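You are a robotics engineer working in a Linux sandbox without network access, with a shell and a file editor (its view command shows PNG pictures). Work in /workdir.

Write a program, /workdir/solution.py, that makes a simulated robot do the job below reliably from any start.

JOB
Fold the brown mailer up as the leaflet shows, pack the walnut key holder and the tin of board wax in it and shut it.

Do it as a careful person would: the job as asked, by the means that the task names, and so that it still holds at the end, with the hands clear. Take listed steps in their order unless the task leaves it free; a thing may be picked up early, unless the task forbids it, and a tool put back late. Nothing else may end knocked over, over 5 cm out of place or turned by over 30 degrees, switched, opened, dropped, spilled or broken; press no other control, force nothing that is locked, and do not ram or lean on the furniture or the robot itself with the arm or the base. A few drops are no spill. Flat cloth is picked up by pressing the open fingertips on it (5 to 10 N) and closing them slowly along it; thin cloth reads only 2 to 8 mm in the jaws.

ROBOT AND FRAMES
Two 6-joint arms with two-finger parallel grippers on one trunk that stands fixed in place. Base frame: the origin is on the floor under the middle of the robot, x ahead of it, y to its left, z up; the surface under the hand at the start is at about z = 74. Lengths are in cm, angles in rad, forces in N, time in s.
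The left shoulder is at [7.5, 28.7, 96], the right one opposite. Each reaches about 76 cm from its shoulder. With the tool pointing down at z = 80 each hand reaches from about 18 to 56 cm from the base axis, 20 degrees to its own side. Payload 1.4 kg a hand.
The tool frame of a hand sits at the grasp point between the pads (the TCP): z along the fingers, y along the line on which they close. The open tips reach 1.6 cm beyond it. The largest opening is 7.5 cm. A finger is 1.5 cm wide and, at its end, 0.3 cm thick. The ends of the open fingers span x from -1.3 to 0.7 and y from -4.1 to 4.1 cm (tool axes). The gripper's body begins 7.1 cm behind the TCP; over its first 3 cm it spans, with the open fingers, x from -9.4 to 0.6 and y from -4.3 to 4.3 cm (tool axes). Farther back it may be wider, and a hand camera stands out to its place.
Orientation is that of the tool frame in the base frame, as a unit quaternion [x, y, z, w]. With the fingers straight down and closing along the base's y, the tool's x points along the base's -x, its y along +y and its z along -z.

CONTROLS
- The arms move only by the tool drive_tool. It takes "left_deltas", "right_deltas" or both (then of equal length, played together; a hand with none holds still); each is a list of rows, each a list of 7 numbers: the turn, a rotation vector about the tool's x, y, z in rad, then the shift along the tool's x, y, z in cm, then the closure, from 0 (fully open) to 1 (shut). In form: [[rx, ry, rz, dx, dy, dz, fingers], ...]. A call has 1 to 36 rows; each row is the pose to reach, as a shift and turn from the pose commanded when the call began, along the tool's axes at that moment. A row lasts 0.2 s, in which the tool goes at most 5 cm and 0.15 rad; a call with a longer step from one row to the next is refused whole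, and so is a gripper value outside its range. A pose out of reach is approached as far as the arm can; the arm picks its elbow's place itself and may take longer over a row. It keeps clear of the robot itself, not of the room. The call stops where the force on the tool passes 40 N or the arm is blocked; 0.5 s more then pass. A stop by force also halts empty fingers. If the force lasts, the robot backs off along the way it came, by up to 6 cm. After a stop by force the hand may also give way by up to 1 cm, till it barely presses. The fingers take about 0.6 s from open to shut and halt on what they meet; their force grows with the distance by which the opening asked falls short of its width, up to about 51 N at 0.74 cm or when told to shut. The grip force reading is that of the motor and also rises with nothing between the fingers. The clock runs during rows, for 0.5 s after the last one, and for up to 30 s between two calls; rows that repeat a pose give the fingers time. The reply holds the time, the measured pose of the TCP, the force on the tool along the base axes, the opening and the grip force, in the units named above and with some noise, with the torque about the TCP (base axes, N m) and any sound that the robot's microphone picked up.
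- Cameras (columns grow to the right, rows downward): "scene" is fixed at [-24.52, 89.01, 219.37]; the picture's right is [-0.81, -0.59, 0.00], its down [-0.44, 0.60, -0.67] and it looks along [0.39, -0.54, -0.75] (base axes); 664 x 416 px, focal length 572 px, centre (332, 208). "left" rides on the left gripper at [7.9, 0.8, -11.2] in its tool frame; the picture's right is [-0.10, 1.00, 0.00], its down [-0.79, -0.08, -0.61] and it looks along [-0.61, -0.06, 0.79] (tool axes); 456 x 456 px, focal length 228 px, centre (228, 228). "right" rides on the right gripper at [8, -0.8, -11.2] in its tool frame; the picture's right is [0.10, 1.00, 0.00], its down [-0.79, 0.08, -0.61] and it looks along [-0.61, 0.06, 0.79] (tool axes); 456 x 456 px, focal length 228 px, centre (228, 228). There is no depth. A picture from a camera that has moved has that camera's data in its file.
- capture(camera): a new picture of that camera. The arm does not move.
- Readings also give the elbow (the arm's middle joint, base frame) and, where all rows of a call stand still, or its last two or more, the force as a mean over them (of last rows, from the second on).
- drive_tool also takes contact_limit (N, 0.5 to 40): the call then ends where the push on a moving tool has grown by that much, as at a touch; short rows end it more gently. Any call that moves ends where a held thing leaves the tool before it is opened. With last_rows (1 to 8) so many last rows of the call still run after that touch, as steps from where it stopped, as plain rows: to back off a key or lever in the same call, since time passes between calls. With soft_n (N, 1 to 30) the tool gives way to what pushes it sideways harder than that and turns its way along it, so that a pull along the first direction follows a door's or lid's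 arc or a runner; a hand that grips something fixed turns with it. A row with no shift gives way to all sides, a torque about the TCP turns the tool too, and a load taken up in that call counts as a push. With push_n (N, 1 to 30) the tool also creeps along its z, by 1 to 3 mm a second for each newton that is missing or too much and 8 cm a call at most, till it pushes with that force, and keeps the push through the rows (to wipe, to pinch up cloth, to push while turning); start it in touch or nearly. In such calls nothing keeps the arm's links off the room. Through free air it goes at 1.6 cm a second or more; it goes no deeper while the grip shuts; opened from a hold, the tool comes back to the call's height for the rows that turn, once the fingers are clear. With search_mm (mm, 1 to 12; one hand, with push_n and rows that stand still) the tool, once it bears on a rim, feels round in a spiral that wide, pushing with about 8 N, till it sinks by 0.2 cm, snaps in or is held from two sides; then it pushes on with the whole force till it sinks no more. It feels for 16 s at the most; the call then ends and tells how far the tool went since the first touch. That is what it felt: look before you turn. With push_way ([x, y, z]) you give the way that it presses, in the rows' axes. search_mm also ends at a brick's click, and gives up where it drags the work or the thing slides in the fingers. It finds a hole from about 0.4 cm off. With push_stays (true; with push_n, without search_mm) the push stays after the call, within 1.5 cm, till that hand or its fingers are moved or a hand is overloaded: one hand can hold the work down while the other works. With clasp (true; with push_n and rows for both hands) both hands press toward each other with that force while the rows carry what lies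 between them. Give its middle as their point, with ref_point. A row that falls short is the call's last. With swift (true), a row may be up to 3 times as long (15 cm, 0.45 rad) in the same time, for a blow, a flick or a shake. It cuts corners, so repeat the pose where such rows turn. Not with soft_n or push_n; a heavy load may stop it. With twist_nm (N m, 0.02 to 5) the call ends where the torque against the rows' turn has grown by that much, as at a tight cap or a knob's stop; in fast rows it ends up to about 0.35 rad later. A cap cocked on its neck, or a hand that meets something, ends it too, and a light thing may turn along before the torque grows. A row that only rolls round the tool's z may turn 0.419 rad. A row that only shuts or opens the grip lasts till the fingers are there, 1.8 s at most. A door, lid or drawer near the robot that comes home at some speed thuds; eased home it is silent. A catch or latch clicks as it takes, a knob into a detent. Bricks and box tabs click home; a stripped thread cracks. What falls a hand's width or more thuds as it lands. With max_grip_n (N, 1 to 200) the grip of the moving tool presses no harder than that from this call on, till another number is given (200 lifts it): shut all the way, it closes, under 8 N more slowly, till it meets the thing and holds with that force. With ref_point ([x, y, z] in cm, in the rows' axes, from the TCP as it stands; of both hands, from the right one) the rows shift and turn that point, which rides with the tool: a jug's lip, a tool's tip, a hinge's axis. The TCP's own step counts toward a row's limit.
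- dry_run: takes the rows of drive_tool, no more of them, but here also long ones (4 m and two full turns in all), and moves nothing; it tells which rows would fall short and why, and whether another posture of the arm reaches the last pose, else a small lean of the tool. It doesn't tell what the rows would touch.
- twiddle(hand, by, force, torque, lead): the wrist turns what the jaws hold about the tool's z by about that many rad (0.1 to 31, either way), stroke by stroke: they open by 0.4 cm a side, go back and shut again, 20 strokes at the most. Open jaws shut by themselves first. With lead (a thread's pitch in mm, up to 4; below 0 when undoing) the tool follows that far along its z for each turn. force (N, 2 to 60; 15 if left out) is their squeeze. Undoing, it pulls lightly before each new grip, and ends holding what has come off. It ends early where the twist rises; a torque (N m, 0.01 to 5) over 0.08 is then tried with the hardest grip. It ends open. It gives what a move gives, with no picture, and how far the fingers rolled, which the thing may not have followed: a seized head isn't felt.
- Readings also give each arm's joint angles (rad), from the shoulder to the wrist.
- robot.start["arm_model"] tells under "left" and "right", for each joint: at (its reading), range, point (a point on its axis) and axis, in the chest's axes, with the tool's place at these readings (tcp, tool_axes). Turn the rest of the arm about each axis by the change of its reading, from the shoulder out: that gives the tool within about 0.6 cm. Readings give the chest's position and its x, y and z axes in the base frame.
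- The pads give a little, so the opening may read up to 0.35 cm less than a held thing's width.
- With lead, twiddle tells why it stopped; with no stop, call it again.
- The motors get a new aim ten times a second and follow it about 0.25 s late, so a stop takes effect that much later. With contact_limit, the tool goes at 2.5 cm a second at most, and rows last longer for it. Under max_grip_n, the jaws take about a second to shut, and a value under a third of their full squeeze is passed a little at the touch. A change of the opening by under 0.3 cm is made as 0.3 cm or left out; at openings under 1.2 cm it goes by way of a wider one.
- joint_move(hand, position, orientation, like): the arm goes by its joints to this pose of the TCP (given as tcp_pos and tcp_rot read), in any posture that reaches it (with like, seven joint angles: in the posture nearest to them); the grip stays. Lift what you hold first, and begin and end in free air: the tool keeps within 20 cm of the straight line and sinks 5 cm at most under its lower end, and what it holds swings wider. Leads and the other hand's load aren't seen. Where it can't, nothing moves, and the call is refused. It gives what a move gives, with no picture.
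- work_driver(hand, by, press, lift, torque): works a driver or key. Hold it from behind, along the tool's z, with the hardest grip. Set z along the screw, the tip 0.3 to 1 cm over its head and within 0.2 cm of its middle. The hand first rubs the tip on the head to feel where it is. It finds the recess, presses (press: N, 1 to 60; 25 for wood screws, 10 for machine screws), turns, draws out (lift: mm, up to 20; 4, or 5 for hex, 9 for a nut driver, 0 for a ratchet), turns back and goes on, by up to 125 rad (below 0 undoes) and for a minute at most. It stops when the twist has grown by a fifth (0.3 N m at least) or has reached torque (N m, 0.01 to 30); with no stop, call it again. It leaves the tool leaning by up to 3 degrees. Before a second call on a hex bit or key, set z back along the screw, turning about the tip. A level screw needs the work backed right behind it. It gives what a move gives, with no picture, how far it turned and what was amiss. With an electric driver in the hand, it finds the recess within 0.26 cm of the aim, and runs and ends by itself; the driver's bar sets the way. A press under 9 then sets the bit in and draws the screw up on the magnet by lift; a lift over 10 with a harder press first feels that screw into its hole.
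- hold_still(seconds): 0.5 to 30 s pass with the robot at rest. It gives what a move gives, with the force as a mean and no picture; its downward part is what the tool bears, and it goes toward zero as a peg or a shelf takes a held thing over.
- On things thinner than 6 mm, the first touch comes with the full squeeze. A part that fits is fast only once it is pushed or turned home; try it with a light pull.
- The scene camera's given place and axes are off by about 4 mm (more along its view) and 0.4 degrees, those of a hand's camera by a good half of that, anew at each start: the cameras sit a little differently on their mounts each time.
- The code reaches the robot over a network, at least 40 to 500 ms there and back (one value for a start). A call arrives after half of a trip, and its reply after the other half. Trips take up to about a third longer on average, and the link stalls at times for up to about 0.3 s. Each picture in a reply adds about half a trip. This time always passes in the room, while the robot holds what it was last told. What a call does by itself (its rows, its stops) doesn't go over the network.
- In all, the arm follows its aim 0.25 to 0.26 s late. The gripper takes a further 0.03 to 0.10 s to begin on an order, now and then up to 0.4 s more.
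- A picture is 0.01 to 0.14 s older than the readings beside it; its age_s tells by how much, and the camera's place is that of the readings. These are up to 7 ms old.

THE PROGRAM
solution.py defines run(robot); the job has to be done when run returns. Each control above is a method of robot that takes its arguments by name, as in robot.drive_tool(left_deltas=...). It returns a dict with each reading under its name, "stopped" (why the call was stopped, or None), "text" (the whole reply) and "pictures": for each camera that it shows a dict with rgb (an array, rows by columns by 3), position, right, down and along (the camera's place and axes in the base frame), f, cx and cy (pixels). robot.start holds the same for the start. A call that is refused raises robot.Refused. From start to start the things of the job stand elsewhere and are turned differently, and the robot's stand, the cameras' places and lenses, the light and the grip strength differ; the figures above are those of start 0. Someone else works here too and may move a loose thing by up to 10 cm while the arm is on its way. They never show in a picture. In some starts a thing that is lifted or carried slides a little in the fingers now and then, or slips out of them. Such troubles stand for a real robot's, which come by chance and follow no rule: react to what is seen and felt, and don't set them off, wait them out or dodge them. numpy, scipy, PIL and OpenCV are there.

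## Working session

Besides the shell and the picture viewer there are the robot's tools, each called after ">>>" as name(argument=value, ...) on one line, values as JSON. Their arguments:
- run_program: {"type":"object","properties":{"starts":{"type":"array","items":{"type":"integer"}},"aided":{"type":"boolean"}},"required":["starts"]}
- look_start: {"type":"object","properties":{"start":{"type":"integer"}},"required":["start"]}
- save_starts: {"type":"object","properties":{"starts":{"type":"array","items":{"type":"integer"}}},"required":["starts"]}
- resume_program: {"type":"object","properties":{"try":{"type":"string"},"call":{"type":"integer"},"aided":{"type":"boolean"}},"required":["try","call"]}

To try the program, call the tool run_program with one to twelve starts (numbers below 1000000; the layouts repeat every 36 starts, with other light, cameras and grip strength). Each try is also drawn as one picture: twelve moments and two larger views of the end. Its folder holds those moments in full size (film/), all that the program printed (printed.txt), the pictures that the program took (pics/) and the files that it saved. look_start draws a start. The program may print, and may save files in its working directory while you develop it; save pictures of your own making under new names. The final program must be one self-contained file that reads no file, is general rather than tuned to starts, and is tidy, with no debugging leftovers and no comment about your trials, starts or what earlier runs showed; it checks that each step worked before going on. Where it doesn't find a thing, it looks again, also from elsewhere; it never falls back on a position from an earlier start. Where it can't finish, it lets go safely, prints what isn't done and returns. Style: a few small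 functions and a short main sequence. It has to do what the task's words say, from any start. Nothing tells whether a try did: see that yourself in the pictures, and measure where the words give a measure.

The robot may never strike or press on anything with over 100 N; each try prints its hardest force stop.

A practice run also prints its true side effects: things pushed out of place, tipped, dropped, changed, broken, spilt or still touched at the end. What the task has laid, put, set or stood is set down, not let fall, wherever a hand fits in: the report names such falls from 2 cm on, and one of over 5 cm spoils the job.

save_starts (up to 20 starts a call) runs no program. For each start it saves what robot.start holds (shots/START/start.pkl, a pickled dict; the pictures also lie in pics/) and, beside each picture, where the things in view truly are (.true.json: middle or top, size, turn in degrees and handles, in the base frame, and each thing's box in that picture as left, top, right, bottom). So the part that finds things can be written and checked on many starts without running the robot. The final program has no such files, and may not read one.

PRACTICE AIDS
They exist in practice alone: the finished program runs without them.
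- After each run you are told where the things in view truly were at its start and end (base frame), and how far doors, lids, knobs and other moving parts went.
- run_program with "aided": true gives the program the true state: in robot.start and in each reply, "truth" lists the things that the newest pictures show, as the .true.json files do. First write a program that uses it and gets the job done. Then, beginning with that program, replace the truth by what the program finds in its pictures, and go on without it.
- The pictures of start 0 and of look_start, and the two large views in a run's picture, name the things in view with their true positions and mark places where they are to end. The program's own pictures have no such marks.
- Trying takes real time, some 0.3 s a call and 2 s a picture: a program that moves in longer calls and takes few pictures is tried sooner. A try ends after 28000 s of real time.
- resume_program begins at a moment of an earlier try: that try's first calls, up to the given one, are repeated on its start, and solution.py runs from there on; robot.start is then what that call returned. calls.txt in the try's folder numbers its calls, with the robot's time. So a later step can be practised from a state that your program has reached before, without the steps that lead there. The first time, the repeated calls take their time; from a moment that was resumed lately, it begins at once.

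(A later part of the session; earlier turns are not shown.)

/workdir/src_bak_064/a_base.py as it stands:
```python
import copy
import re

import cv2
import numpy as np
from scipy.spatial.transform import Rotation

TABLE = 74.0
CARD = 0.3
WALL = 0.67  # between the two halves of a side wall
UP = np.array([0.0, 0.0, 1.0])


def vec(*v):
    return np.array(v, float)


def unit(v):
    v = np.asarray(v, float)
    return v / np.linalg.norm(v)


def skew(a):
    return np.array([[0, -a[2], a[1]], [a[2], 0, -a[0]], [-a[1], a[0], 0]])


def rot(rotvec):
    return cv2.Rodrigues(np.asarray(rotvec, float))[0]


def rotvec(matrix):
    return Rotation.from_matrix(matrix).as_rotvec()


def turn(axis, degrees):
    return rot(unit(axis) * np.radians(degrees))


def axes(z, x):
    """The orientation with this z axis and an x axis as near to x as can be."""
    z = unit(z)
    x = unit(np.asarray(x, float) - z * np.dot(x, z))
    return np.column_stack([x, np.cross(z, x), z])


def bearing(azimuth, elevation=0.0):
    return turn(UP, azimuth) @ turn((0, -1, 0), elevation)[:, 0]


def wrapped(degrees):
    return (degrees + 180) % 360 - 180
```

```bash
cd /workdir; cat src/a_base.py src/b_model.py src/f_moves.py
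```

```text
import copy
import re
from collections import Counter
from contextlib import suppress
from itertools import product

import cv2
import numpy as np
from scipy.spatial.transform import Rotation

TABLE = 74.0
CARD = 0.3
WALL = 0.67  # between the two halves of a side wall
MIDDLE = 6.0  # the y at which both hands work well over the box
UP = np.array([0.0, 0.0, 1.0])


def vec(*v):
    return np.array(v, float)


def unit(v):
    v = np.asarray(v, float)
    return v / np.linalg.norm(v)


def skew(a):
    return np.array([[0, -a[2], a[1]], [a[2], 0, -a[0]], [-a[1], a[0], 0]])


def rot(rotvec):
    return cv2.Rodrigues(np.asarray(rotvec, float))[0]


def rotvec(matrix):
    return Rotation.from_matrix(matrix).as_rotvec()


def turn(axis, degrees):
    return rot(unit(axis) * np.radians(degrees))


def axes(z, x):
    """The orientation with this z axis and an x axis as near to x as can be."""
    z = unit(z)
    x = unit(np.asarray(x, float) - z * np.dot(x, z))
    return np.column_stack([x, np.cross(z, x), z])


def bearing(azimuth, elevation=0.0):
    return turn(UP, azimuth) @ turn((0, -1, 0), elevation)[:, 0]


def wrapped(degrees):
    return (degrees + 180) % 360 - 180


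# The mailer, laid flat: u to the right, v toward the lid, from the middle of its floor.
def both_sides(half):
    return half + [(-u, v) for u, v in half[::-1]]


def flat_panels():
    """name: (parent, a point of the crease, the way from the crease into the panel, outline)"""
    notch = [(np.sin(a), -12.2 + np.cos(a)) for a in np.radians([15, 45, 70, 90])]
    panels = {
        'floor': (None, None, None, both_sides([(9.82, -5.9), (9.82, 5.9)])),
        'front': ('floor', (0, -5.9), (0, -1), both_sides(notch + [(9.48, -12.2), (9.48, -5.9)])),
        'back': ('floor', (0, 5.9), (0, 1), both_sides([(9.48, 5.9), (9.48, 12.19)])),
        'lid': ('back', (0, 12.19), (0, 1), both_sides([(8.68, 12.19), (8.68, 23.64)])),
        'tuck': ('lid', (0, 23.64), (0, 1), both_sides([(8.33, 23.64), (8.33, 27.4), (7.65, 28.7), (6.3, 29.25)])),
    }
    ear = [(9.48, 6.25), (14.6, 6.25), (15.0, 6.65), (15.0, 10.45), (12.5, 11.77), (9.48, 12.0)]
    tabs = [(22.9, -4), (23.15, -4), (23.15, -2), (22.9, -2), (22.9, 2), (23.15, 2), (23.15, 4), (22.9, 4)]
    sided = {
        'front ear': ('front', 9.48, [(u, -v) for u, v in ear]),
        'back ear': ('back', 9.48, ear),
        'outer': ('floor', 9.82, [(9.82, -6.03), (16.13, -6.03), (16.13, 6.03), (9.82, 6.03)]),
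        'top': ('outer', 16.13, [(16.13, -5.6), (16.8, -5.6), (16.8, 5.6), (16.13, 5.6)]),
        'inner': ('top', 16.8, [(16.8, -5.6), (22.9, -5.35)] + tabs + [(22.9, 5.35), (16.8, 5.6)]),
        'wing': ('lid', 8.68, [(8.68, 12.35), (10.6, 13.1), (12.6, 14.85), (14.15, 17.2), (14.15, 20.95), (8.68, 22.95)]),
    }
    for side in (1, -1):
        for name, (parent, crease, outline) in sided.items():
            parent = parent if parent in panels else (parent, side)
            panels[name, side] = (parent, (side * crease, 0), (side, 0), [(side * u, v) for u, v in outline])
    return panels


PANELS = flat_panels()
NAMES = list(PANELS)
SLOTS = [[(s * u, c + v) for u, v in ((8.97, -1.2), (8.97, 1.2), (9.33, 1.2), (9.33, -1.2))] for s in (1, -1) for c in (3, -3)]
GRID, GRID_CORNER = 20, vec(-25, -14)


def panel_map():
    grid = np.full((45 * GRID, 50 * GRID), -1, np.int32)
    for index, outline in [(i, p[3]) for i, p in enumerate(PANELS.values())] + [(-1, s) for s in SLOTS]:
        cv2.fillPoly(grid, [np.int32((outline - GRID_CORNER) * GRID * 16)], index, shift=4)
    return grid


PANEL_MAP = panel_map()


def panel_at(flat):
    cell = np.clip(np.round((flat[..., :2] - GRID_CORNER) * GRID), 0, vec(*PANEL_MAP.shape[::-1]) - 1).astype(int)
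    return PANEL_MAP[cell[..., 1], cell[..., 0]]


def edge_samples(step=0.4):
    """Points along all panels' outlines: panel, flat place, outward normal, and whether on a crease."""
    rows = []
    for index, outline in [(i, p[3]) for i, p in enumerate(PANELS.values())] + [(0, s) for s in SLOTS]:
        for a, b in zip(np.array(outline), np.roll(outline, -1, 0)):
            count = int(np.linalg.norm(b - a) / step)
            for k in range(count):
                point, normal = a + (b - a) * (k + 0.5) / count, unit(b - a)[::-1] * (1, -1)
                if panel_at(point + 0.1 * normal) == index:
                    normal = -normal
                beyond = panel_at(point + 0.1 * normal)
                if beyond < index:
                    rows.append((index, *point, 0, *normal, 0, beyond >= 0))
    rows = np.array(rows)
    return rows[:, 0].astype(int), rows[:, 1:4], rows[:, 4:7], rows[:, 7] > 0


EDGE_PANEL, EDGE_POINT, EDGE_NORMAL, EDGE_CREASE = edge_samples()


def panel_poses(angles):
    """Each panel's turn and shift from flat, in the floor's frame, at these crease angles (degrees)."""
    turns, shifts = [np.eye(3)], [np.zeros(3)]
    for (parent, point, way, _), angle in list(zip(PANELS.values(), angles))[1:]:
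        i, point, bend = NAMES.index(parent), vec(*point, 0), turn(np.cross(vec(*way, 0), UP), angle)
        turns.append(turns[i] @ bend)
        shifts.append(shifts[i] + turns[i] @ (point - bend @ point))
    return np.array(turns), np.array(shifts)


def first_hit(poses, eye, rays):
    """The panel that each ray meets first (-1: none), and how many ray lengths away."""
    turns, shifts = poses
    origin = np.einsum('pji,pj->pi', turns, eye - shifts)[:, None]
    way = np.einsum('pji,nj->pni', turns, rays)
    reach = -origin[..., 2] / np.where(np.abs(way[..., 2]) < 1e-9, 1e-9, way[..., 2])
    hit = (panel_at(origin + way * reach[..., None]) == np.arange(len(turns))[:, None]) & (reach > 0)
    reach = np.where(hit, reach, np.inf)
    return np.where(hit.any(0), reach.argmin(0), -1), reach.min(0)


FOLD_GIVES = 17  # degrees that a crease bends without keeping any of it
FOLD_SPRING = 0.0175  # N cm per degree, for each cm of a crease


def rest_angle(cell, bent):
    return cell.keeps * (bent - FOLD_GIVES)


def bend_for(cell, rest):
    return FOLD_GIVES + rest / cell.keeps


def sweep(first, last, step=10):
    return first + (last - first) * shares(abs(last - first) / step)


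def face_grip(panel, side, u, v, heading, camera):
    """A hold on a panel by its faces, given as for the right side of the flat mailer.

    The fingertips lie at u, v and point along the heading; the camera stands at +90 or -90 degrees to it."""
    mirror = vec(side, 1, 1)
    return panel, vec(u, v, 0) * mirror, axes(bearing(heading) * mirror, bearing(heading + camera) * mirror)


def hold_pose(mailer, hold):
    spin, shift = mailer.frame(hold[0])
    return dict(at=spin @ hold[1] + shift, tool=spin @ hold[2], point=TIP)


def backed(pose, distance):
    return dict(pose, at=pose['at'] - distance * pose['tool'][:, 2])


def swing(hand, pose, gap):
    """A step by the joints to a pose."""
    joints = hand.posture(pose['at'], pose['tool'], pose.get('point', TIP))
    if joints is None:
        raise Stuck(f'the {hand.name} hand does not reach {np.round(pose["at"], 1)}')
    return dict(joints=joints, point=pose.get('point', TIP), gap=gap)


def lookout(hand, target, azimuth=105, elevation=38, distance=42):
    """A step to a pose at the hand's own side from which its camera sees the target clear of the fingers."""
    azimuth *= -hand.side
    tool = axes(-bearing(azimuth, elevation + 15), bearing(azimuth))
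    return swing(hand, dict(at=target + distance * bearing(azimuth, elevation), tool=tool, point=hand.mount[0]), 7.5)


def stand_by(cell, *hands):
    cell.move({hand: [lookout(hand, cell.mailer.at(0, 0, 3))] for hand in hands})


def shut(cell, hand, panel, **doubts):
    """Close the fingers on a panel and note how they hold it."""
    cell.move({hand: [dict(gap=0, point=TIP, rows=4)]}, max_grip_n=200)
    if hand.width < 0.12:
        raise Stuck(f'the {hand.name} hand missed the {panel}')
    cell.look(**{'creases': {panel: 5}, **doubts})
    note_hold(cell, hand, panel)


def note_hold(cell, hand, panel):
    (spin, shift), (at, tool) = cell.mailer.frame(panel), hand.pose(TIP)
    spot, facing = spin.T @ (at - shift) * (1, 1, 0) + WALL / 2 * (panel[0] == 'outer') * UP, spin.T @ tool * vec(1, 1, 0)[:, None]
    hand.hold = panel, spot, axes(facing[:, 2], facing[:, 0])


def fork(cell, hand, hold, gap=3.5, run_up=5.0):
    """Bring the open fingers round a panel."""
    pose = hold_pose(cell.mailer, hold)
    cell.move({hand: [swing(hand, dict(pose, at=backed(pose, run_up + 1)['at'] + 3 * UP), gap), backed(pose, run_up)]}, max_grip_n=200)
    cell.look(creases={hold[0]: 2})
    cell.move({hand: [hold_pose(cell.mailer, hold)]}, 1.5)
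    cell.settle(hand, 1, 0.2)


def take(cell, hand, hold):
    fork(cell, hand, hold)
    shut(cell, hand, hold[0])


def carry(cell, states, press=0.0, spot=None):
    """Move what the hands hold as it moves through these states, pressing down at the fingers or at a spot of the floor."""

    def step(hand, state):
        pose = hold_pose(state, hand.hold)
        at = state.at(*spot, 0) if spot else pose['at']
        return dict(pose, at=at, point=TIP + (at - pose['at']) @ pose['tool'], push=-press * UP)

    cell.move({hand: [step(hand, state) for state in states] for hand in cell.hands.values() if hand.hold}, 2.0)
    cell.mailer = states[-1].moved()


def let_go(cell, hand, gap=3.5, back=7.0):
    at, tool = hand.pose(TIP)
    hand.hold = None
    cell.move({hand: [dict(at=at, tool=tool, point=TIP, rows=2), dict(gap=gap, rows=3), dict(at=at - back * tool[:, 2])]}, 2.0)
    hand.trim = np.zeros(6)


def between(first, last):
    """States of the mailer that lead from one to another."""
    spin, bend = rotvec(last.axes @ first.axes.T), last.angles - first.angles
    states = []
    for k in shares(max(np.linalg.norm(spin) / 0.15, np.abs(bend).max() / 10)):
        states.append(first.moved((last.place - first.place) * k, rot(spin * k)))
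        states[-1].angles = first.angles + bend * k
    return states


def set_down(cell, goal):
    """Carry the mailer, just off the table, to a place on it."""
    lifted = cell.mailer.moved(1.5 * UP)
    carry(cell, [lifted] + between(lifted, goal.moved(1.5 * UP)) + [goal])


def slanted(mailer, side, azimuth, lean, roll=0):
    """A tool that leans from the vertical toward the azimuth (as for the right side), its camera on that side too."""
    mirror = vec(side, 1, 1)
    return mailer.axes @ axes(-bearing(azimuth, 90 - lean) * mirror, bearing(azimuth, -lean) * mirror) @ turn(UP, side * roll)


def behind_panel(cell, state, panel, spot, tool, length, rest):
    """The step that sets the shut fingertips on a panel's outer face and bears its crease's spring."""
    normal, (point, axis) = state.frame(panel)[0][:, 2], state.hinge(panel)
    touch = state.on(panel, *spot, 0)
    force = length * FOLD_SPRING * max(state[panel] - max(rest, rest_angle(cell, state[panel])), 0) / np.linalg.norm(np.cross(axis, touch - point))
    return dict(at=touch - normal * (CARD / 2 + np.abs(normal @ tool) @ (0.6, 0.3, 0)), tool=tool, point=TIP, push=force * normal)


def approach(cell, hand, pose, gap, distance=8, aside=0):
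    """Swing to a place back from a pose, and go in along the fingers."""
    far = backed(pose, distance)
    cell.move({hand: [swing(hand, dict(far, at=far['at'] + cell.mailer.way(2 * hand.side, -aside, 1)), gap), far, backed(pose, 2)]}, max_grip_n=200)


def press_home(cell, hand, step, way, most=22):
    """Press harder till the fingertips have come as far along the way as the step asks."""
    for _ in range(3):
        miss = step['at'] - hand.pose()[0]
        if miss @ way < 0.25 or np.linalg.norm(hand.push) > most:
            break
        cell.move({hand: [dict(push=hand.push + 3.5 * miss * min(1, 2 / np.linalg.norm(miss)), rows=2)]})


def push_over(cell, hand, panel, length, way, goal, limit=165, others={}):
    """Bend a crease with the shut fingertips, so far that it comes to rest near the goal.

    The way gives, for some angles of the crease, the spot to push on and the tool's slant, as for the right side."""
    most = min(bend_for(cell, goal), limit)
    for _ in range(4):
        start, rest = cell.mailer, cell.mailer[panel]

        def step(angle):
            u, v, *slant = [np.interp(angle, list(way), part) for part in zip(*way.values())]
            return behind_panel(cell, start.bent(panel, angle), panel, (hand.side * u, v), slanted(start, hand.side, *slant), length, rest)

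        if rest > goal - 7:
            return
        sprung = max(rest, rest_angle(cell, most))
        approach(cell, hand, step(rest - 26), 0, aside=8 * (PANELS[panel][1][1] >= 0 and PANELS[panel][0] != 'front'))
        there, back = [step(a) for a in sweep(rest - 36, most)], [step(a) for a in sweep(most, sprung - 15, 20)]
        cell.move({hand: there}, 1.5)
        press_home(cell, hand, there[-1], start.bent(panel, most).frame(panel)[0][:, 2])
        cell.move({hand: back + [backed(back[-1], 7)]}, 1.5)
        cell.mailer = start.bent(panel, (rest + 2 * sprung) / 3)
        cell.look(0.3, 1.5, creases={PANELS[panel][0]: 7, panel: max((sprung - rest) / 3, 7), **others})
        cell.note('rest')
        most = min(most + np.clip((goal - cell.mailer[panel]) / cell.keeps, 0, 15), limit + 12)
    if cell.mailer[panel] < goal - 12:
        raise Stuck(f'the {panel} does not stay bent')
```

```bash
cd /workdir; cat src/g_fold.py
```

```text
def tipped(mailer, degrees):
    """The mailer with its floor raised about the front crease."""
    return mailer.moved(spin=turn(mailer.way(1, 0, 0), degrees), about=mailer.at(0, -5.9, 0))


def leaning(hand, spot):
    """A tool that points down at the spot, leaning toward its shoulder, with the camera on that side."""
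    home = (hand.pivots[1] - spot) * (1, 1, 0)
    return axes(-UP - np.tan(np.radians(np.interp(np.linalg.norm(home), (42, 56), (23, 37)))) * unit(home), home)


def slide_blank(cell, goal):
    """Press both hands on the flat blank and slide it a stroke nearer to the goal."""
    mailer, middle = cell.mailer, vec(0, 5, 0.15)
    shift, spin = goal.at(*middle) - mailer.at(*middle), np.clip(wrapped(goal.yaw - mailer.yaw), -60, 60)
    across, press = bearing(90 - spin / 2), -6 * UP
    spots = {hand: mailer.at(*middle) - 10.5 * hand.side * across for hand in cell.hands.values()}
    cell.move({hand: [swing(hand, dict(at=spot + 7 * UP, tool=leaning(hand, spot)), 0), dict(at=spot + 1.5 * UP)] for hand, spot in spots.items()})
    cell.move({hand: [dict(at=spot, rows=3), dict(push=press, rows=2)] for hand, spot in spots.items()})
    states = [mailer.moved(shift * min(2 * k, 1), turn(UP, spin * k ** 2), mailer.at(*middle)) for k in np.linspace(0, 1, 13)]
    ways = {hand: [state.at(*mailer.axes.T @ (spot - mailer.place)) for state in states] for hand, spot in spots.items()}
    cell.move({hand: [dict(at=spot, tool=leaning(hand, spot), push=press + 4 * unit(spot - last + 0.001), rows=2) for last, spot in zip(way, way[1:])]
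               for hand, way in ways.items()}, 5)
    cell.move({hand: [dict(at=hand.pose()[0], rows=2), dict(at=hand.pose()[0] + 7 * UP, gap=7.5)] for hand in spots})
    cell.mailer = states[-1]
    cell.look(1.5, 5)


def pinch_up_front(cell):
    """Press one finger on the front crease, pinch the wall's edge with the other and roll the wall off the table."""
    hand, mailer = cell.left, cell.mailer
    tool, crease = axes(mailer.way(0, 0.035, -1), mailer.way(-1, 0, 0)), mailer.way(-1, 0, 0)
    inner, press = np.sign(tool[:, 1] @ mailer.way(0, 1, 0)), -24 * UP
    cell.move({hand: [dict(at=mailer.at(-4, -5.7, 3), tool=tool, point=(0, inner * 3.5, 1.6), gap=7, rows=5)]}, max_grip_n=200)
    cell.look()
    cell.move({hand: [dict(at=mailer.at(-4, -5.7, 0.6))]}, 1)
    cell.settle(hand)
    cell.move({hand: [dict(at=mailer.at(-4, -5.7, 0.15)), dict(point=(0, inner * 2, 1.6), push=press, rows=5)]}, 0.5)
    cell.move({hand: [dict(gap=0, at=hand.aimed()[0] + mailer.way(0, 0.25, 0), push=press, rows=2)]}, max_grip_n=16)
    cell.move({hand: [dict(point=(0, inner * (hand.width / 2 + 0.1), 1.6), push=press, rows=3), dict(tool=turn(crease, 6) @ tool, push=press)]}, 1)
    cell.move({hand: [dict(tool=turn(crease, 32) @ tool, push=press)]}, 1, max_grip_n=10)
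    cell.move({hand: [dict(gap=7.5, rows=4), dict(at=hand.aimed()[0] + mailer.way(0, -3, 5))]}, max_grip_n=200)
    hand.trim = np.zeros(6)
    cell.mailer = mailer.bent('front', 10)
    cell.look(0.7, 2, creases={'front': 6})


def pin(cell, hand, u, v, azimuth, lean, gap):
    """Press both open fingertips on the floor, the hand leaning to its own side."""
    pose, force = dict(at=cell.mailer.at(u, v, 0.15), tool=slanted(cell.mailer, hand.side, azimuth, lean), point=(0.6, 0, 1.6)), 18
    cell.move({hand: [swing(hand, backed(pose, 11), gap), backed(pose, 1.5)]})
    cell.move({hand: [pose, dict(push=-force * UP, rows=5)]}, 0.7)


def unpin(cell, hand):
    at, tool = hand.aimed()
    cell.move({hand: [dict(rows=4), dict(at=at - 9 * tool[:, 2])]})


def scoop_front(cell):
    """Slide one finger under the edge of the front wall, raise the wall on it and close on it."""
    hand, mailer = cell.left, cell.mailer
    tool = hold_pose(mailer.bent('front', 58), face_grip('front', -1, 0, 0, 118, -90))['tool']

    def under(angle, depth):
        """The lower finger lies this deep under the wall's edge."""
        wall = mailer.bent('front', angle)
        lift = wall.frame('front')[0] @ vec(0, 4, (11 + 0.35 * angle) / 6)
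        return dict(at=wall.on('front', -3.5, -12.2, -0.15) + depth * mailer.bent('front', 58).frame('front')[0][:, 1], push=lift)

    lower = -np.sign(tool[2, 1])
    before = dict(at=under(mailer['front'], 0)['at'] + mailer.way(0, -1.4, 0.4), tool=tool, point=(0.6, lower * 2, 1.6))
    cell.move({hand: [swing(hand, backed(before, 4), 4), before]})
    pin(cell, cell.right, 7, 0, -50, 38, 4.5)
    cell.look(creases={'front': 2})
    mailer, rest = cell.mailer, cell.mailer['front']
    depth = min((6.3 * np.sin(np.radians(rest)) - 0.16) / np.sin(np.radians(58)), 2.6)
    start = under(rest, depth)['at']
    cell.move({hand: [dict(at=start + mailer.way(0, -1.5, 0.15))]}, 1)
    cell.settle(hand)
    cell.move({hand: [dict(at=start + mailer.way(0, -1, 0)), dict(at=start + mailer.way(0, 0.4, 0))]}, 0.4)
    cell.note('under', hand)
    cell.move({hand: [under(a, np.interp(a, (10, 40, 58), (depth, depth + 0.3, 2.9))) for a in sweep(rest, 58, 5)]}, 0.7)
    cell.mailer = mailer.bent('front', 55)
    cell.look(creases={'front': 8})
    cell.note('raised', hand)
    cell.move({hand: [dict(gap=0, point=(0.6, lower * 0.15, 1.6), push=hand.push, rows=5)]})
    shut(cell, hand, 'front')


def crease_front(cell):
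    """Bend the held front wall far over, so that it stays up, and learn how much of a bend the card keeps."""
    hand, flat = cell.left, cell.mailer.laid()
    carry(cell, [flat.bent('front', a) for a in sweep(flat['front'], 145)], 7)
    cell.mailer = flat.bent('front', 138)
    cell.look(1, 3, 0.3, {'front': 6})
    bent, flat = cell.mailer['front'], cell.mailer.laid()
    cell.note('bent', hand)
    carry(cell, [flat.bent('front', a) for a in sweep(bent, rest_angle(cell, bent))])
    set_down(cell, cell.benched(-55, 3, cell.bench[1] - 2))
    let_go(cell, hand)
    stand_by(cell, hand)
    cell.look(1, 3, 0.1, {'front': 9})
    cell.keeps = np.clip(cell.mailer['front'] / (bent - FOLD_GIVES), 0.56, 0.78)


def fold_front(cell, hand):
    """Slide the blank to the working place, get hold of its front wall and crease that."""
    goal = cell.benched(-55, 4)
    for _ in range(6):
        if np.linalg.norm(cell.mailer.place - goal.place) < 2.5 and abs(wrapped(cell.mailer.yaw - goal.yaw)) < 7:
            break
        slide_blank(cell, goal)
        cell.note('slid')
    stand_by(cell, cell.right)
    for _ in range(4):
        if cell.mailer['front'] < 8:
            pinch_up_front(cell)
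            cell.note('pinch')
    if cell.mailer['front'] < 8:
        raise Stuck('the front wall stays flat')
    scoop_front(cell)
    unpin(cell, cell.right)
    stand_by(cell, cell.right)
    set_down(cell, cell.benched(-55, 4))
    cell.look(1, 3, 0.1, {'front': 4})
    note_hold(cell, hand, 'front')
    crease_front(cell)


def pitch(mailer):
    return np.degrees(np.arcsin(mailer.axes[2, 1]))


def take_back_ear(cell):
    """Hold the blank off the table by its front wall, and grip its left back ear."""
    ear, flat = ('back ear', -1), cell.mailer.laid()
    aloft = tipped(cell.benched(-48, 3, min(cell.bench[1] + 2, 14)).bent('front', flat['front'] - 40), 10).moved(4 * UP)
    carry(cell, [flat.moved(2 * UP)] + between(flat.moved(2 * UP), aloft))
    for _ in range(3):
        cell.look(0.5, 2, 0.5, {'back': 2}, {'front': 10})
        cell.note('lifted', cell.right)
        if abs(pitch(cell.mailer) - 11) < 4:
            break
        carry(cell, [tipped(cell.mailer, 11 - pitch(cell.mailer))])
    _, spot, facing = face_grip(ear, -1, 12.8, 9.3, -143, 90)
    fork(cell, cell.left, (ear, spot - 0.9 * UP, turn((0, 1, 0), 25) @ facing), 4.5)
    cell.note('forked', cell.left)
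    cell.mailer = cell.mailer.bent(ear, 25).hung('front', cell.mailer['front'] + 8)
    shut(cell, cell.left, ear, lift=0.3, creases={ear: 6, 'back': 4}, hung={'front': 7})
    cell.note('ear', cell.left)
    carry(cell, between(cell.mailer, tipped(cell.mailer.laid().bent('back', 0).bent('front', 65), 22)))
    let_go(cell, cell.right, back=4.5)
    stand_by(cell, cell.right)
    cell.mailer = cell.mailer.bent('front', flat['front'] - 15)
    cell.look(1, 3, 0.7, {'front': 6, 'back': 4, ear: 5})


def crease_back(cell, most):
    hand, ear, start = cell.left, ('back ear', -1), cell.mailer.laid()

    def state(angle):
        swung = start.moved(spin=turn(UP, np.interp(angle, (40, 130), (0, -74 - start.yaw))), about=start.at(-9.8, -5.9, 0))
        return tipped(swung, np.interp(angle, (0, 50, 90, 130), (22, 8, 5, 0))).bent('back', angle).bent(ear, np.interp(angle, (0, 40, 100, 160), (25, 20, 0, -33)))

    for part in ((0, 70), (70, most)):
        carry(cell, [state(a) for a in sweep(*part)], 5)
        cell.look(1, 3, 0.7, {'back': 7, 'lid': 2, ear: 6})
        cell.note('back', hand)
    bent, flat = cell.mailer['back'], cell.mailer.laid()
    carry(cell, between(flat, tipped(cell.benched(-86), 2).bent('back', rest_angle(cell, bent)).bent(ear, -10)))
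    let_go(cell, hand)
    stand_by(cell, hand)
    cell.look(1, 3, 0.2, {'back': 7, 'lid': 3, ear: 7, ('back ear', 1): 7, ('wing', -1): 5})


def fold_back(cell, hand):
    take(cell, cell.right, face_grip('front', 1, 3, -9.5, 122, -90))
    take_back_ear(cell)
    crease_back(cell, min(bend_for(cell, 89), 163))


def stand_front(cell, hand):
    pin(cell, cell.left, -6.5, 1.2, -4, 40, 0)
    push_over(cell, hand, 'front', 19, {0: (6, -10.5, -50, 24, -60)}, 91, others={('front ear', side): 18 for side in (1, -1)})


def turn_ears_in(cell, hand):
    hold_front(cell, cell.other(hand))
    bear_down(cell, cell.benched(-105 if hand is cell.right else -90))
    push_over(cell, hand, ('back ear', hand.side), 6, {0: (13.4, 8.9, 0, 55, 90), 60: (13.4, 8.4, 0, 55, 90), 100: (13.4, 7.9, -40, 55, 90), 140: (13.4, 7.4, -40, 55, 90)}, 79)
    if hand is cell.right:
        stand_by(cell, hand)
        bear_down(cell, cell.benched(-90))
    push_over(cell, hand, ('front ear', hand.side), 6, {0: (13.8, -8.6, -22, 45, 0), 90: (13.8, -8.2, -22, 45, 0), 148: (13.8, -7.8, 0, 45, 0)}, 79)


def hold_front(cell, hand, heading=128):
    take(cell, hand, face_grip('front', hand.side, 5.5 - (heading - 128) / 9, -9.7, heading, -90))


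def bear_down(cell, goal):
    """Slide the mailer to a place by its front wall, and press it on the table there."""
    carry(cell, between(cell.mailer, goal.bent('front', 88)), 1)
    carry(cell, [cell.mailer], 8)
    cell.look(1, 3, 0.1, {'front': 4})


def rolled(mailer, side, outer, over):
    """With a side wall raised by one angle and its inner half bent over by another."""
    return mailer.bent(('outer', side), outer).bent(('top', side), over / 2).bent(('inner', side), over / 2)


def round_wall(state, side, pitch=None, gap=0.0, depth=4.2, height=None, lean=25, v=-1):
    """The step that sets the upper finger on a side's inner wall; the other is a gap below it, or on the outer wall."""
    upper = state.on(('inner', side), side * (16.8 + depth), v, -CARD / 2)
    if height:
        across = upper - state.on(('outer', side), side * (9.82 + height), v, -CARD / 2)
        gap, across = np.linalg.norm(across), unit(across)
    else:
        across = state.way(-side * np.sin(np.radians(pitch)), 0, np.cos(np.radians(pitch)))
    back = state.way(0, 1, 0)
    tool = axes(side * np.cross(across, back) + np.tan(np.radians(lean)) * back, -back)
    return dict(at=upper - across * max(gap / 2, 0.3), tool=tool, point=TIP, gap=gap)


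def hold_back_ear(cell, hand):
    """Grip a back ear and press it on the floor, which stands the back wall upright."""
    take(cell, hand, face_grip(('back ear', hand.side), hand.side, 12.4, 8.7, -137, 90))
    carry(cell, between(cell.mailer, cell.mailer.laid().bent('back', 90).bent(('back ear', hand.side), 88)), 3)
    carry(cell, [cell.mailer.bent('back', 92)], 8)
    cell.look(0.5, 2, 0.1, {'front': 4, 'back': 5})


def hold_side(cell, hand):
    """Grip a finished side wall from above."""
    panel, spot, facing = face_grip(('outer', hand.side), hand.side, 13, -1, 155, 90)
    take(cell, hand, (panel, spot + WALL / 2 * UP, facing))
    carry(cell, between(cell.mailer, cell.benched(-90)), 1)
    cell.look(0.5, 2, 0.1, {'back': 4})


def raise_side(cell, hand):
    """Tilt the mailer by the other hand, and bring the shut fingers under the side wall."""
    side, flat = hand.side, cell.mailer.laid()
    tilted = flat.moved(spin=turn(flat.way(0, -side, 0), 10), about=flat.at(-9.8 * side, 0, 0)).bent(('outer', -side), flat['outer', -side] + 10 * (flat['outer', -side] < 45))
    under = dict(round_wall(flat, side, 28), at=flat.at(21 * side, -1, 1.6))
    cell.move({hand: [swing(hand, backed(dict(under, at=under['at'] + 1.5 * UP), 9), 0)]})
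    carry(cell, between(flat, tilted), 4)
    cell.mailer = tilted.bent(('outer', side), flat['outer', side] - 4)
    cell.look(0.5, 1.5, 0.5, {('outer', side): 3, ('outer', -side): 3, 'back': 3})
    cell.note('tilted')
    cell.move({hand: [dict(under, at=under['at'] + flat.way(4 * side, 0, 0.5)), under, round_wall(rolled(flat, side, 20, 10), side, 28)]}, 1.5)
    carry(cell, between(cell.mailer.bent(('outer', side), 0), flat), 8)
    cell.mailer = rolled(flat, side, 20, 12)
    cell.look(0.5, 1.5, 0.1, {('outer', side): 8, ('top', side): 4, ('inner', side): 4, 'back': 3})
    cell.note('raised', hand)


def stand_side(cell, hand):
    """Swing a side wall up, opening the fingers on the way so that the lower one comes behind its outer half."""
    side, flat = hand.side, cell.mailer.laid()
    sprung = flat['outer', side] > 35
    steps = [dict(round_wall(rolled(flat, side, a, 0.55 * a), side, 27, np.interp(a, (35, 65), (0, 7.3))), rows=2) for a in sweep(55 if sprung else 20, 80)]
    if sprung:
        steps[0]['at'] -= UP
        approach(cell, hand, steps[0], 7.3, 6)
    cell.move({hand: steps}, 1.5)
    cell.see('stood', hand, ('left', 'right'))
    cell.mailer = rolled(flat, side, 80, 44)


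def roll_side(cell, hand):
    """Roll a side wall's inner half over between the fingers, and squeeze it against the outer half."""
    side, flat = hand.side, cell.mailer.laid()
    rolling = [dict(round_wall(rolled(flat, side, 90, a), side, depth=np.interp(a, (55, 90, 150), (3.7, 3.9, 4.8)), height=np.interp(a, (55, 90, 150), (2.2, 2, 1.6))),
                    push=-np.interp(a, (40, 90), (0, 4)) * UP, rows=2) for a in sweep(45, 150)]
    low = [dict(round_wall(flat, side, 89), at=flat.at((10.05 - max(gap, 1) / 2) * side, -1, 1.6), gap=gap, rows=4) for gap in (3, 0)]
    cell.move({hand: rolling + low}, 1.5)
    cell.see('shut', hand)
    cell.move({hand: [dict(rows=4), dict(push=-16 * UP, rows=4), dict(push=-16 * UP, rows=3)]}, 1.5, max_grip_n=3)
    cell.see('pressed', hand)
    cell.move({hand: [dict(rows=4)]}, max_grip_n=200)
    let_go(cell, hand, 4, 9)
    cell.mailer = rolled(cell.mailer, side, 90, 180)
    cell.look(0.5, 1.5, 0.1, {('outer', side): 35})
    cell.note('rolled', hand)
    if cell.mailer['outer', side] < 75:
        cell.clicked = False
        raise Stuck('the side wall has sprung back')


def seat_side(cell, hand):
    """Press on the top of a rolled wall till its tabs have clicked home."""
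    for v, most in ((-0.5, 22), (1.5, 28), (-1, 28)):
        pose = dict(round_wall(cell.mailer.laid(), hand.side, 36), at=cell.mailer.laid().at(8 * hand.side, v, 6.3))
        cell.move({hand: [dict(at=hand.aimed()[0] + 3 * UP, gap=0), dict(pose, at=pose['at'] + 2 * UP)]})
        cell.move({hand: [dict(pose, push=-force * UP, rows=4) for force in (4, 12, most, most)]}, 1)
        cell.move({hand: [dict(rows=3), dict(at=pose['at'] + 6 * UP)]})
        if cell.clicked:
            cell.clicked = False
            return cell.fasten(*[(name, hand.side) for name in ('outer', 'top', 'inner', 'front ear', 'back ear')])
    raise Stuck('the tabs do not click home')


def locked(cell, hand):
    return ('outer', hand.side) in cell.fast


def fold_side(cell, hand):
    holder = cell.other(hand)
    second = locked(cell, holder)
    (hold_side if second else hold_back_ear)(cell, holder)
    if cell.mailer['outer', hand.side] <= 35:
        raise_side(cell, hand)
    if not second:  # with the back wall upright, its ear would jam the rising side wall
        carry(cell, between(cell.mailer, cell.mailer.bent('back', 80)), 5, (0, 5.9))
        cell.see('leaned', hand, ('left', 'right'))
    stand_side(cell, hand)
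    carry(cell, [cell.mailer if second else cell.mailer.bent('back', 91)], 8)
    roll_side(cell, hand)
    seat_side(cell, hand)
    if second:
        stand_by(cell, hand)
        carry(cell, between(cell.mailer, cell.benched(-90, y=MIDDLE)), 1)
```

```bash
cd /workdir; ls runs/073_start4 runs/073_start4/film; cat runs/073_start4/printed.txt | cut -c1-260 | head -40; cat dev/pv.py dev/fv.py dev/lg.py
```

```text
runs/073_start4:
calls.txt
ck.pkl
film
film.png
fits.pkl
log.pkl
looks.pkl
pics
printed.txt
solution.py

runs/073_start4/film:
00_417s.png
01_439s.png
02_487s.png
03_513s.png
04_572s.png
05_602s.png
06_674s.png
07_709s.png
08_760s.png
09_805s.png
10_869s.png
11_882s.png
[347] clamped: [40.7  2.2  0.1] -110 t0 true [41.1  2.5  0.1] -109 t0 q[263  42] Rt=90/82 Ri=90/98 Lt=90/77 Li=90/102 Lw=-2/20 | tip [-4.4  6.1 15.6] F [ 2.  0. -6.] w 0.21
[356] == fold_wing_r: [40.4  2.7  0.2] -110 t1 true [40.8  2.8  0.1] -110 t0 q[404   4] Rt=90/82 Ri=90/98 Rw=95/96 Lt=90/77 Li=90/102 Lw=21/20
[368] clamped: [39.8  1.9  0.2] -71 t0 true [40.2  2.1  0.1] -70 t0 q[247   4] Rt=90/82 Ri=90/98 Rw=95/96 Lt=90/77 Li=90/102 Lw=21/20 | tip [ 4.3  5.7 15.9] F [-0. -0. -5.] w 0.22
[377] == fold_wing_l: [39.7  1.7  0.2] -70 t1 true [40.1  1.8  0.1] -70 t0 q[361  17] Rt=90/82 Ri=90/98 Rw=92/96 Lt=90/77 Li=90/102 Lw=96/96
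[410] == fold_tuck_l: [41.   8.5  0.1] -104 t1 true [41.3  8.6  0.1] -104 t0 q[412   0] tuck=43/51 Rt=90/82 Ri=90/98 Rw=87/96 Lt=90/77 Li=90/102 Lw=93/96
[414] lowered: [41.   8.6  0.1] -104 t0 true [41.4  8.6  0.1] -104 t0 q[247   8] lid=45/45 tuck=60/61 Rt=90/82 Ri=90/98 Rw=87/96 Lt=90/77 Li=90/102 Lw=93/96 | tip [-0.9 -1.8 13.6] F [ 1.  0. -3.] w 7.5
[419] pinched: [41.7  8.7  0.1] -110 t0 true [42.3  8.7  0.1] -110 t0 q[197   0] lid=56/56 tuck=94/97 Rt=90/82 Ri=90/97 Rw=87/96 Lt=90/77 Li=90/102 Lw=93/96 | tip [-0.8 -3.5 11. ] F [ 2.  8. -7.] w 3.57
[424] held: [42.4  8.7  0.1] -115 t0 true [42.9  8.9  0.1] -115 t0 q[289   1] lid=77/74 tuck=100/101 Rt=90/82 Ri=90/97 Rw=87/96 Lt=90/77 Li=90/102 Lw=93/96 | tip [-0.4 -5.   7.8] F [ 0. -2. -0.] w 4.77
[431] == shut_lid_l: [42.6  8.7  0.1] -116 t0 true [42.9  8.8  0.1] -115 t0 q[424   1] lid=84/84 tuck=79/94 Rt=90/82 Ri=90/97 Rw=66/96 Lt=90/77 Li=90/102 Lw=74/96
[437] TROUBLE the left hand missed the lid ['fold_wing:1426', 'take:896', 'shut:874']
[444] == fold_wing_r: [47.5 12.1  0.1] -126 t0 true [47.9 12.2  0.1] -126 t0 q[405   0] lid=87/84 tuck=85/94 Rt=90/82 Ri=90/97 Rw=68/96 Lt=90/77 Li=90/102 Lw=74/96
DONE
# raw pictures by call number: pv.py RUN n n n ... [s=scale] [c=cols]
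exec(open('/workdir/dev/ld.py').read())
P={r['n']:(k['camera'],r) for n,k,r in load(sys.argv[1])[1:] if n=='capture'}; o=dict(s=1,c=3); ims=[]; ns=[]
for a in sys.argv[2:]:
    if '=' in a: o[a[0]]=float(a[2:])
    elif '-' in a: lo,hi=map(int,a.split('-')); ns+=[n for n in range(lo,hi+1) if n in P]
    else: ns.append(int(a))
for n in ns:
    cam,r=P[n]; im=(255*(r['pictures'][cam]['rgb'][:,:,::-1]/255.)**.8).astype(np.uint8)
    if cam=='scene': im=im[:,104:560]
    im=cv2.resize(im,None,fx=o['s'],fy=o['s'],interpolation=cv2.INTER_AREA); cv2.putText(im,f'{n} {cam}',(3,14),0,.5,(0,255,255),1); ims.append(im)
sheet(ims,int(o['c']))
# overlays of logged fits: fv.py RUN lo hi [scale cols]  (call numbers)
exec(open('/workdir/dev/ld.py').read())
d=sorted(glob.glob(f'/workdir/runs/{sys.argv[1]}*'))[-1]; lo,hi=map(int,sys.argv[2:4]); sc=float(sys.argv[4]) if sys.argv[4:] else .75
P={r['n']:r for n,k,r in load(sys.argv[1])[1:] if n=='capture'}; ims=[]
for f in pickle.load(open(d+'/fits.pkl','rb')):
    if lo<=f['n']<=hi:
        for n,cam,eye,ax in f['views']:
            v=View(P[n]['pictures'][cam]); v.eye,v.axes=eye,ax; v.rgb=255*(P[n]['pictures'][cam]['rgb']/255.)**.8
            im=draw(thaw(Mailer,f['after']),v,max(sc,1)) if 'raw' not in sys.argv else cv2.resize(v.rgb[:,:,::-1].astype(np.uint8),None,fx=max(sc,1),fy=max(sc,1),interpolation=cv2.INTER_CUBIC)
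            if sc<1: im=cv2.resize(im,None,fx=sc,fy=sc,interpolation=cv2.INTER_AREA)
            cv2.putText(im,f'{n} {cam}',(3,14),0,.5,(0,255,255),1); ims.append(im)
print(len(ims)); sheet(ims[:16],int(sys.argv[5]) if sys.argv[5:] else 4)
# python3 dev/lg.py RUN lo hi : readings by call
exec(open('/workdir/dev/ld.py').read())
L=load(sys.argv[1]); lo,hi=int(sys.argv[2]),int(sys.argv[3])
for n,k,r in L[1:]:
    if r and lo<=r['n']<=hi and n!='capture':
        for h in('left','right'):
            if h+'_deltas' in k: print(r['n'],h[0],len(k[h+'_deltas']),np.array(r[h+'_tcp_pos']),'F',np.array(r[h+'_wrist_force']),'w',r[h+'_grip_width'],r[h+'_grip_force'],(r['stopped'] or '')[:40],[l for l in r['text'].split('\n') if 'sound' in l.lower() or 'hear' in l.lower()])
```

```bash
cd /workdir; python3 dev/lg.py 073 410 432; python3 dev/pv.py 073 418-431 s=0.9 c=3
```

```text
411 l 36 [40.91 10.12 90.24] F [ 4.  -0.3  2.4] w 7.5 0.2  []
412 l 3 [40.23 10.23 89.4 ] F [2.5 0.4 0.1] w 7.5 0.1  []
415 r 11 [47.87  0.29 80.31] F [-3.3 -1.5  0.3] w 0.0 36.4  []
416 r 5 [46.74  2.07 78.86] F [-0.3 -0.4  1.4] w 0.0 36.7  []
417 l 22 [39.26 10.94 86.95] F [-1.1  0.7  1.5] w 3.57 0.9  []
417 r 22 [46.71  2.09 78.71] F [ 0.4 -1.9  1.4] w 0.0 36.7  []
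420 l 11 [39.12 11.49 83.7 ] F [-2.9  2.4  2.7] w 3.56 0.8  []
421 l 19 [38.15 11.7  83.44] F [-1.  -0.5  1.6] w 4.77 0.5  []
421 r 19 [45.26 -8.23 85.41] F [ 2.8  1.1 -0.7] w 0.0 36.4  []
422 r 7 [ 36.17 -10.34  98.64] F [-0.7 -0.6 -0.3] w 7.5 0.0  []
425 l 9 [38.42 11.99 82.2 ] F [-2.5  1.4  9.7] w 5.18 0.2  []
426 l 10 [38.41 12.02 81.96] F [-5.1  1.  17.6] w 5.2 1.7  []
427 l 13 [37.86 12.26 89.21] F [ 0.3  0.4 -2.1] w 5.17 0.0  []
428 l 11 [36.97 16.08 95.16] F [ 0.8 -0.2 -0.4] w 5.17 0.2  []
429 l 10 [36.93 27.72 98.64] F [-2.3 -1.2 -1.9] w 7.47 0.0  []
429 r 10 [ 36.8  -10.3   98.49] F [-1.9  0.  -0.5] w 7.5 0.1  []
432 l 27 [38.71 20.22 81.77] F [-0.4 -0.9 -0.6] w 3.47 0.0  []
```

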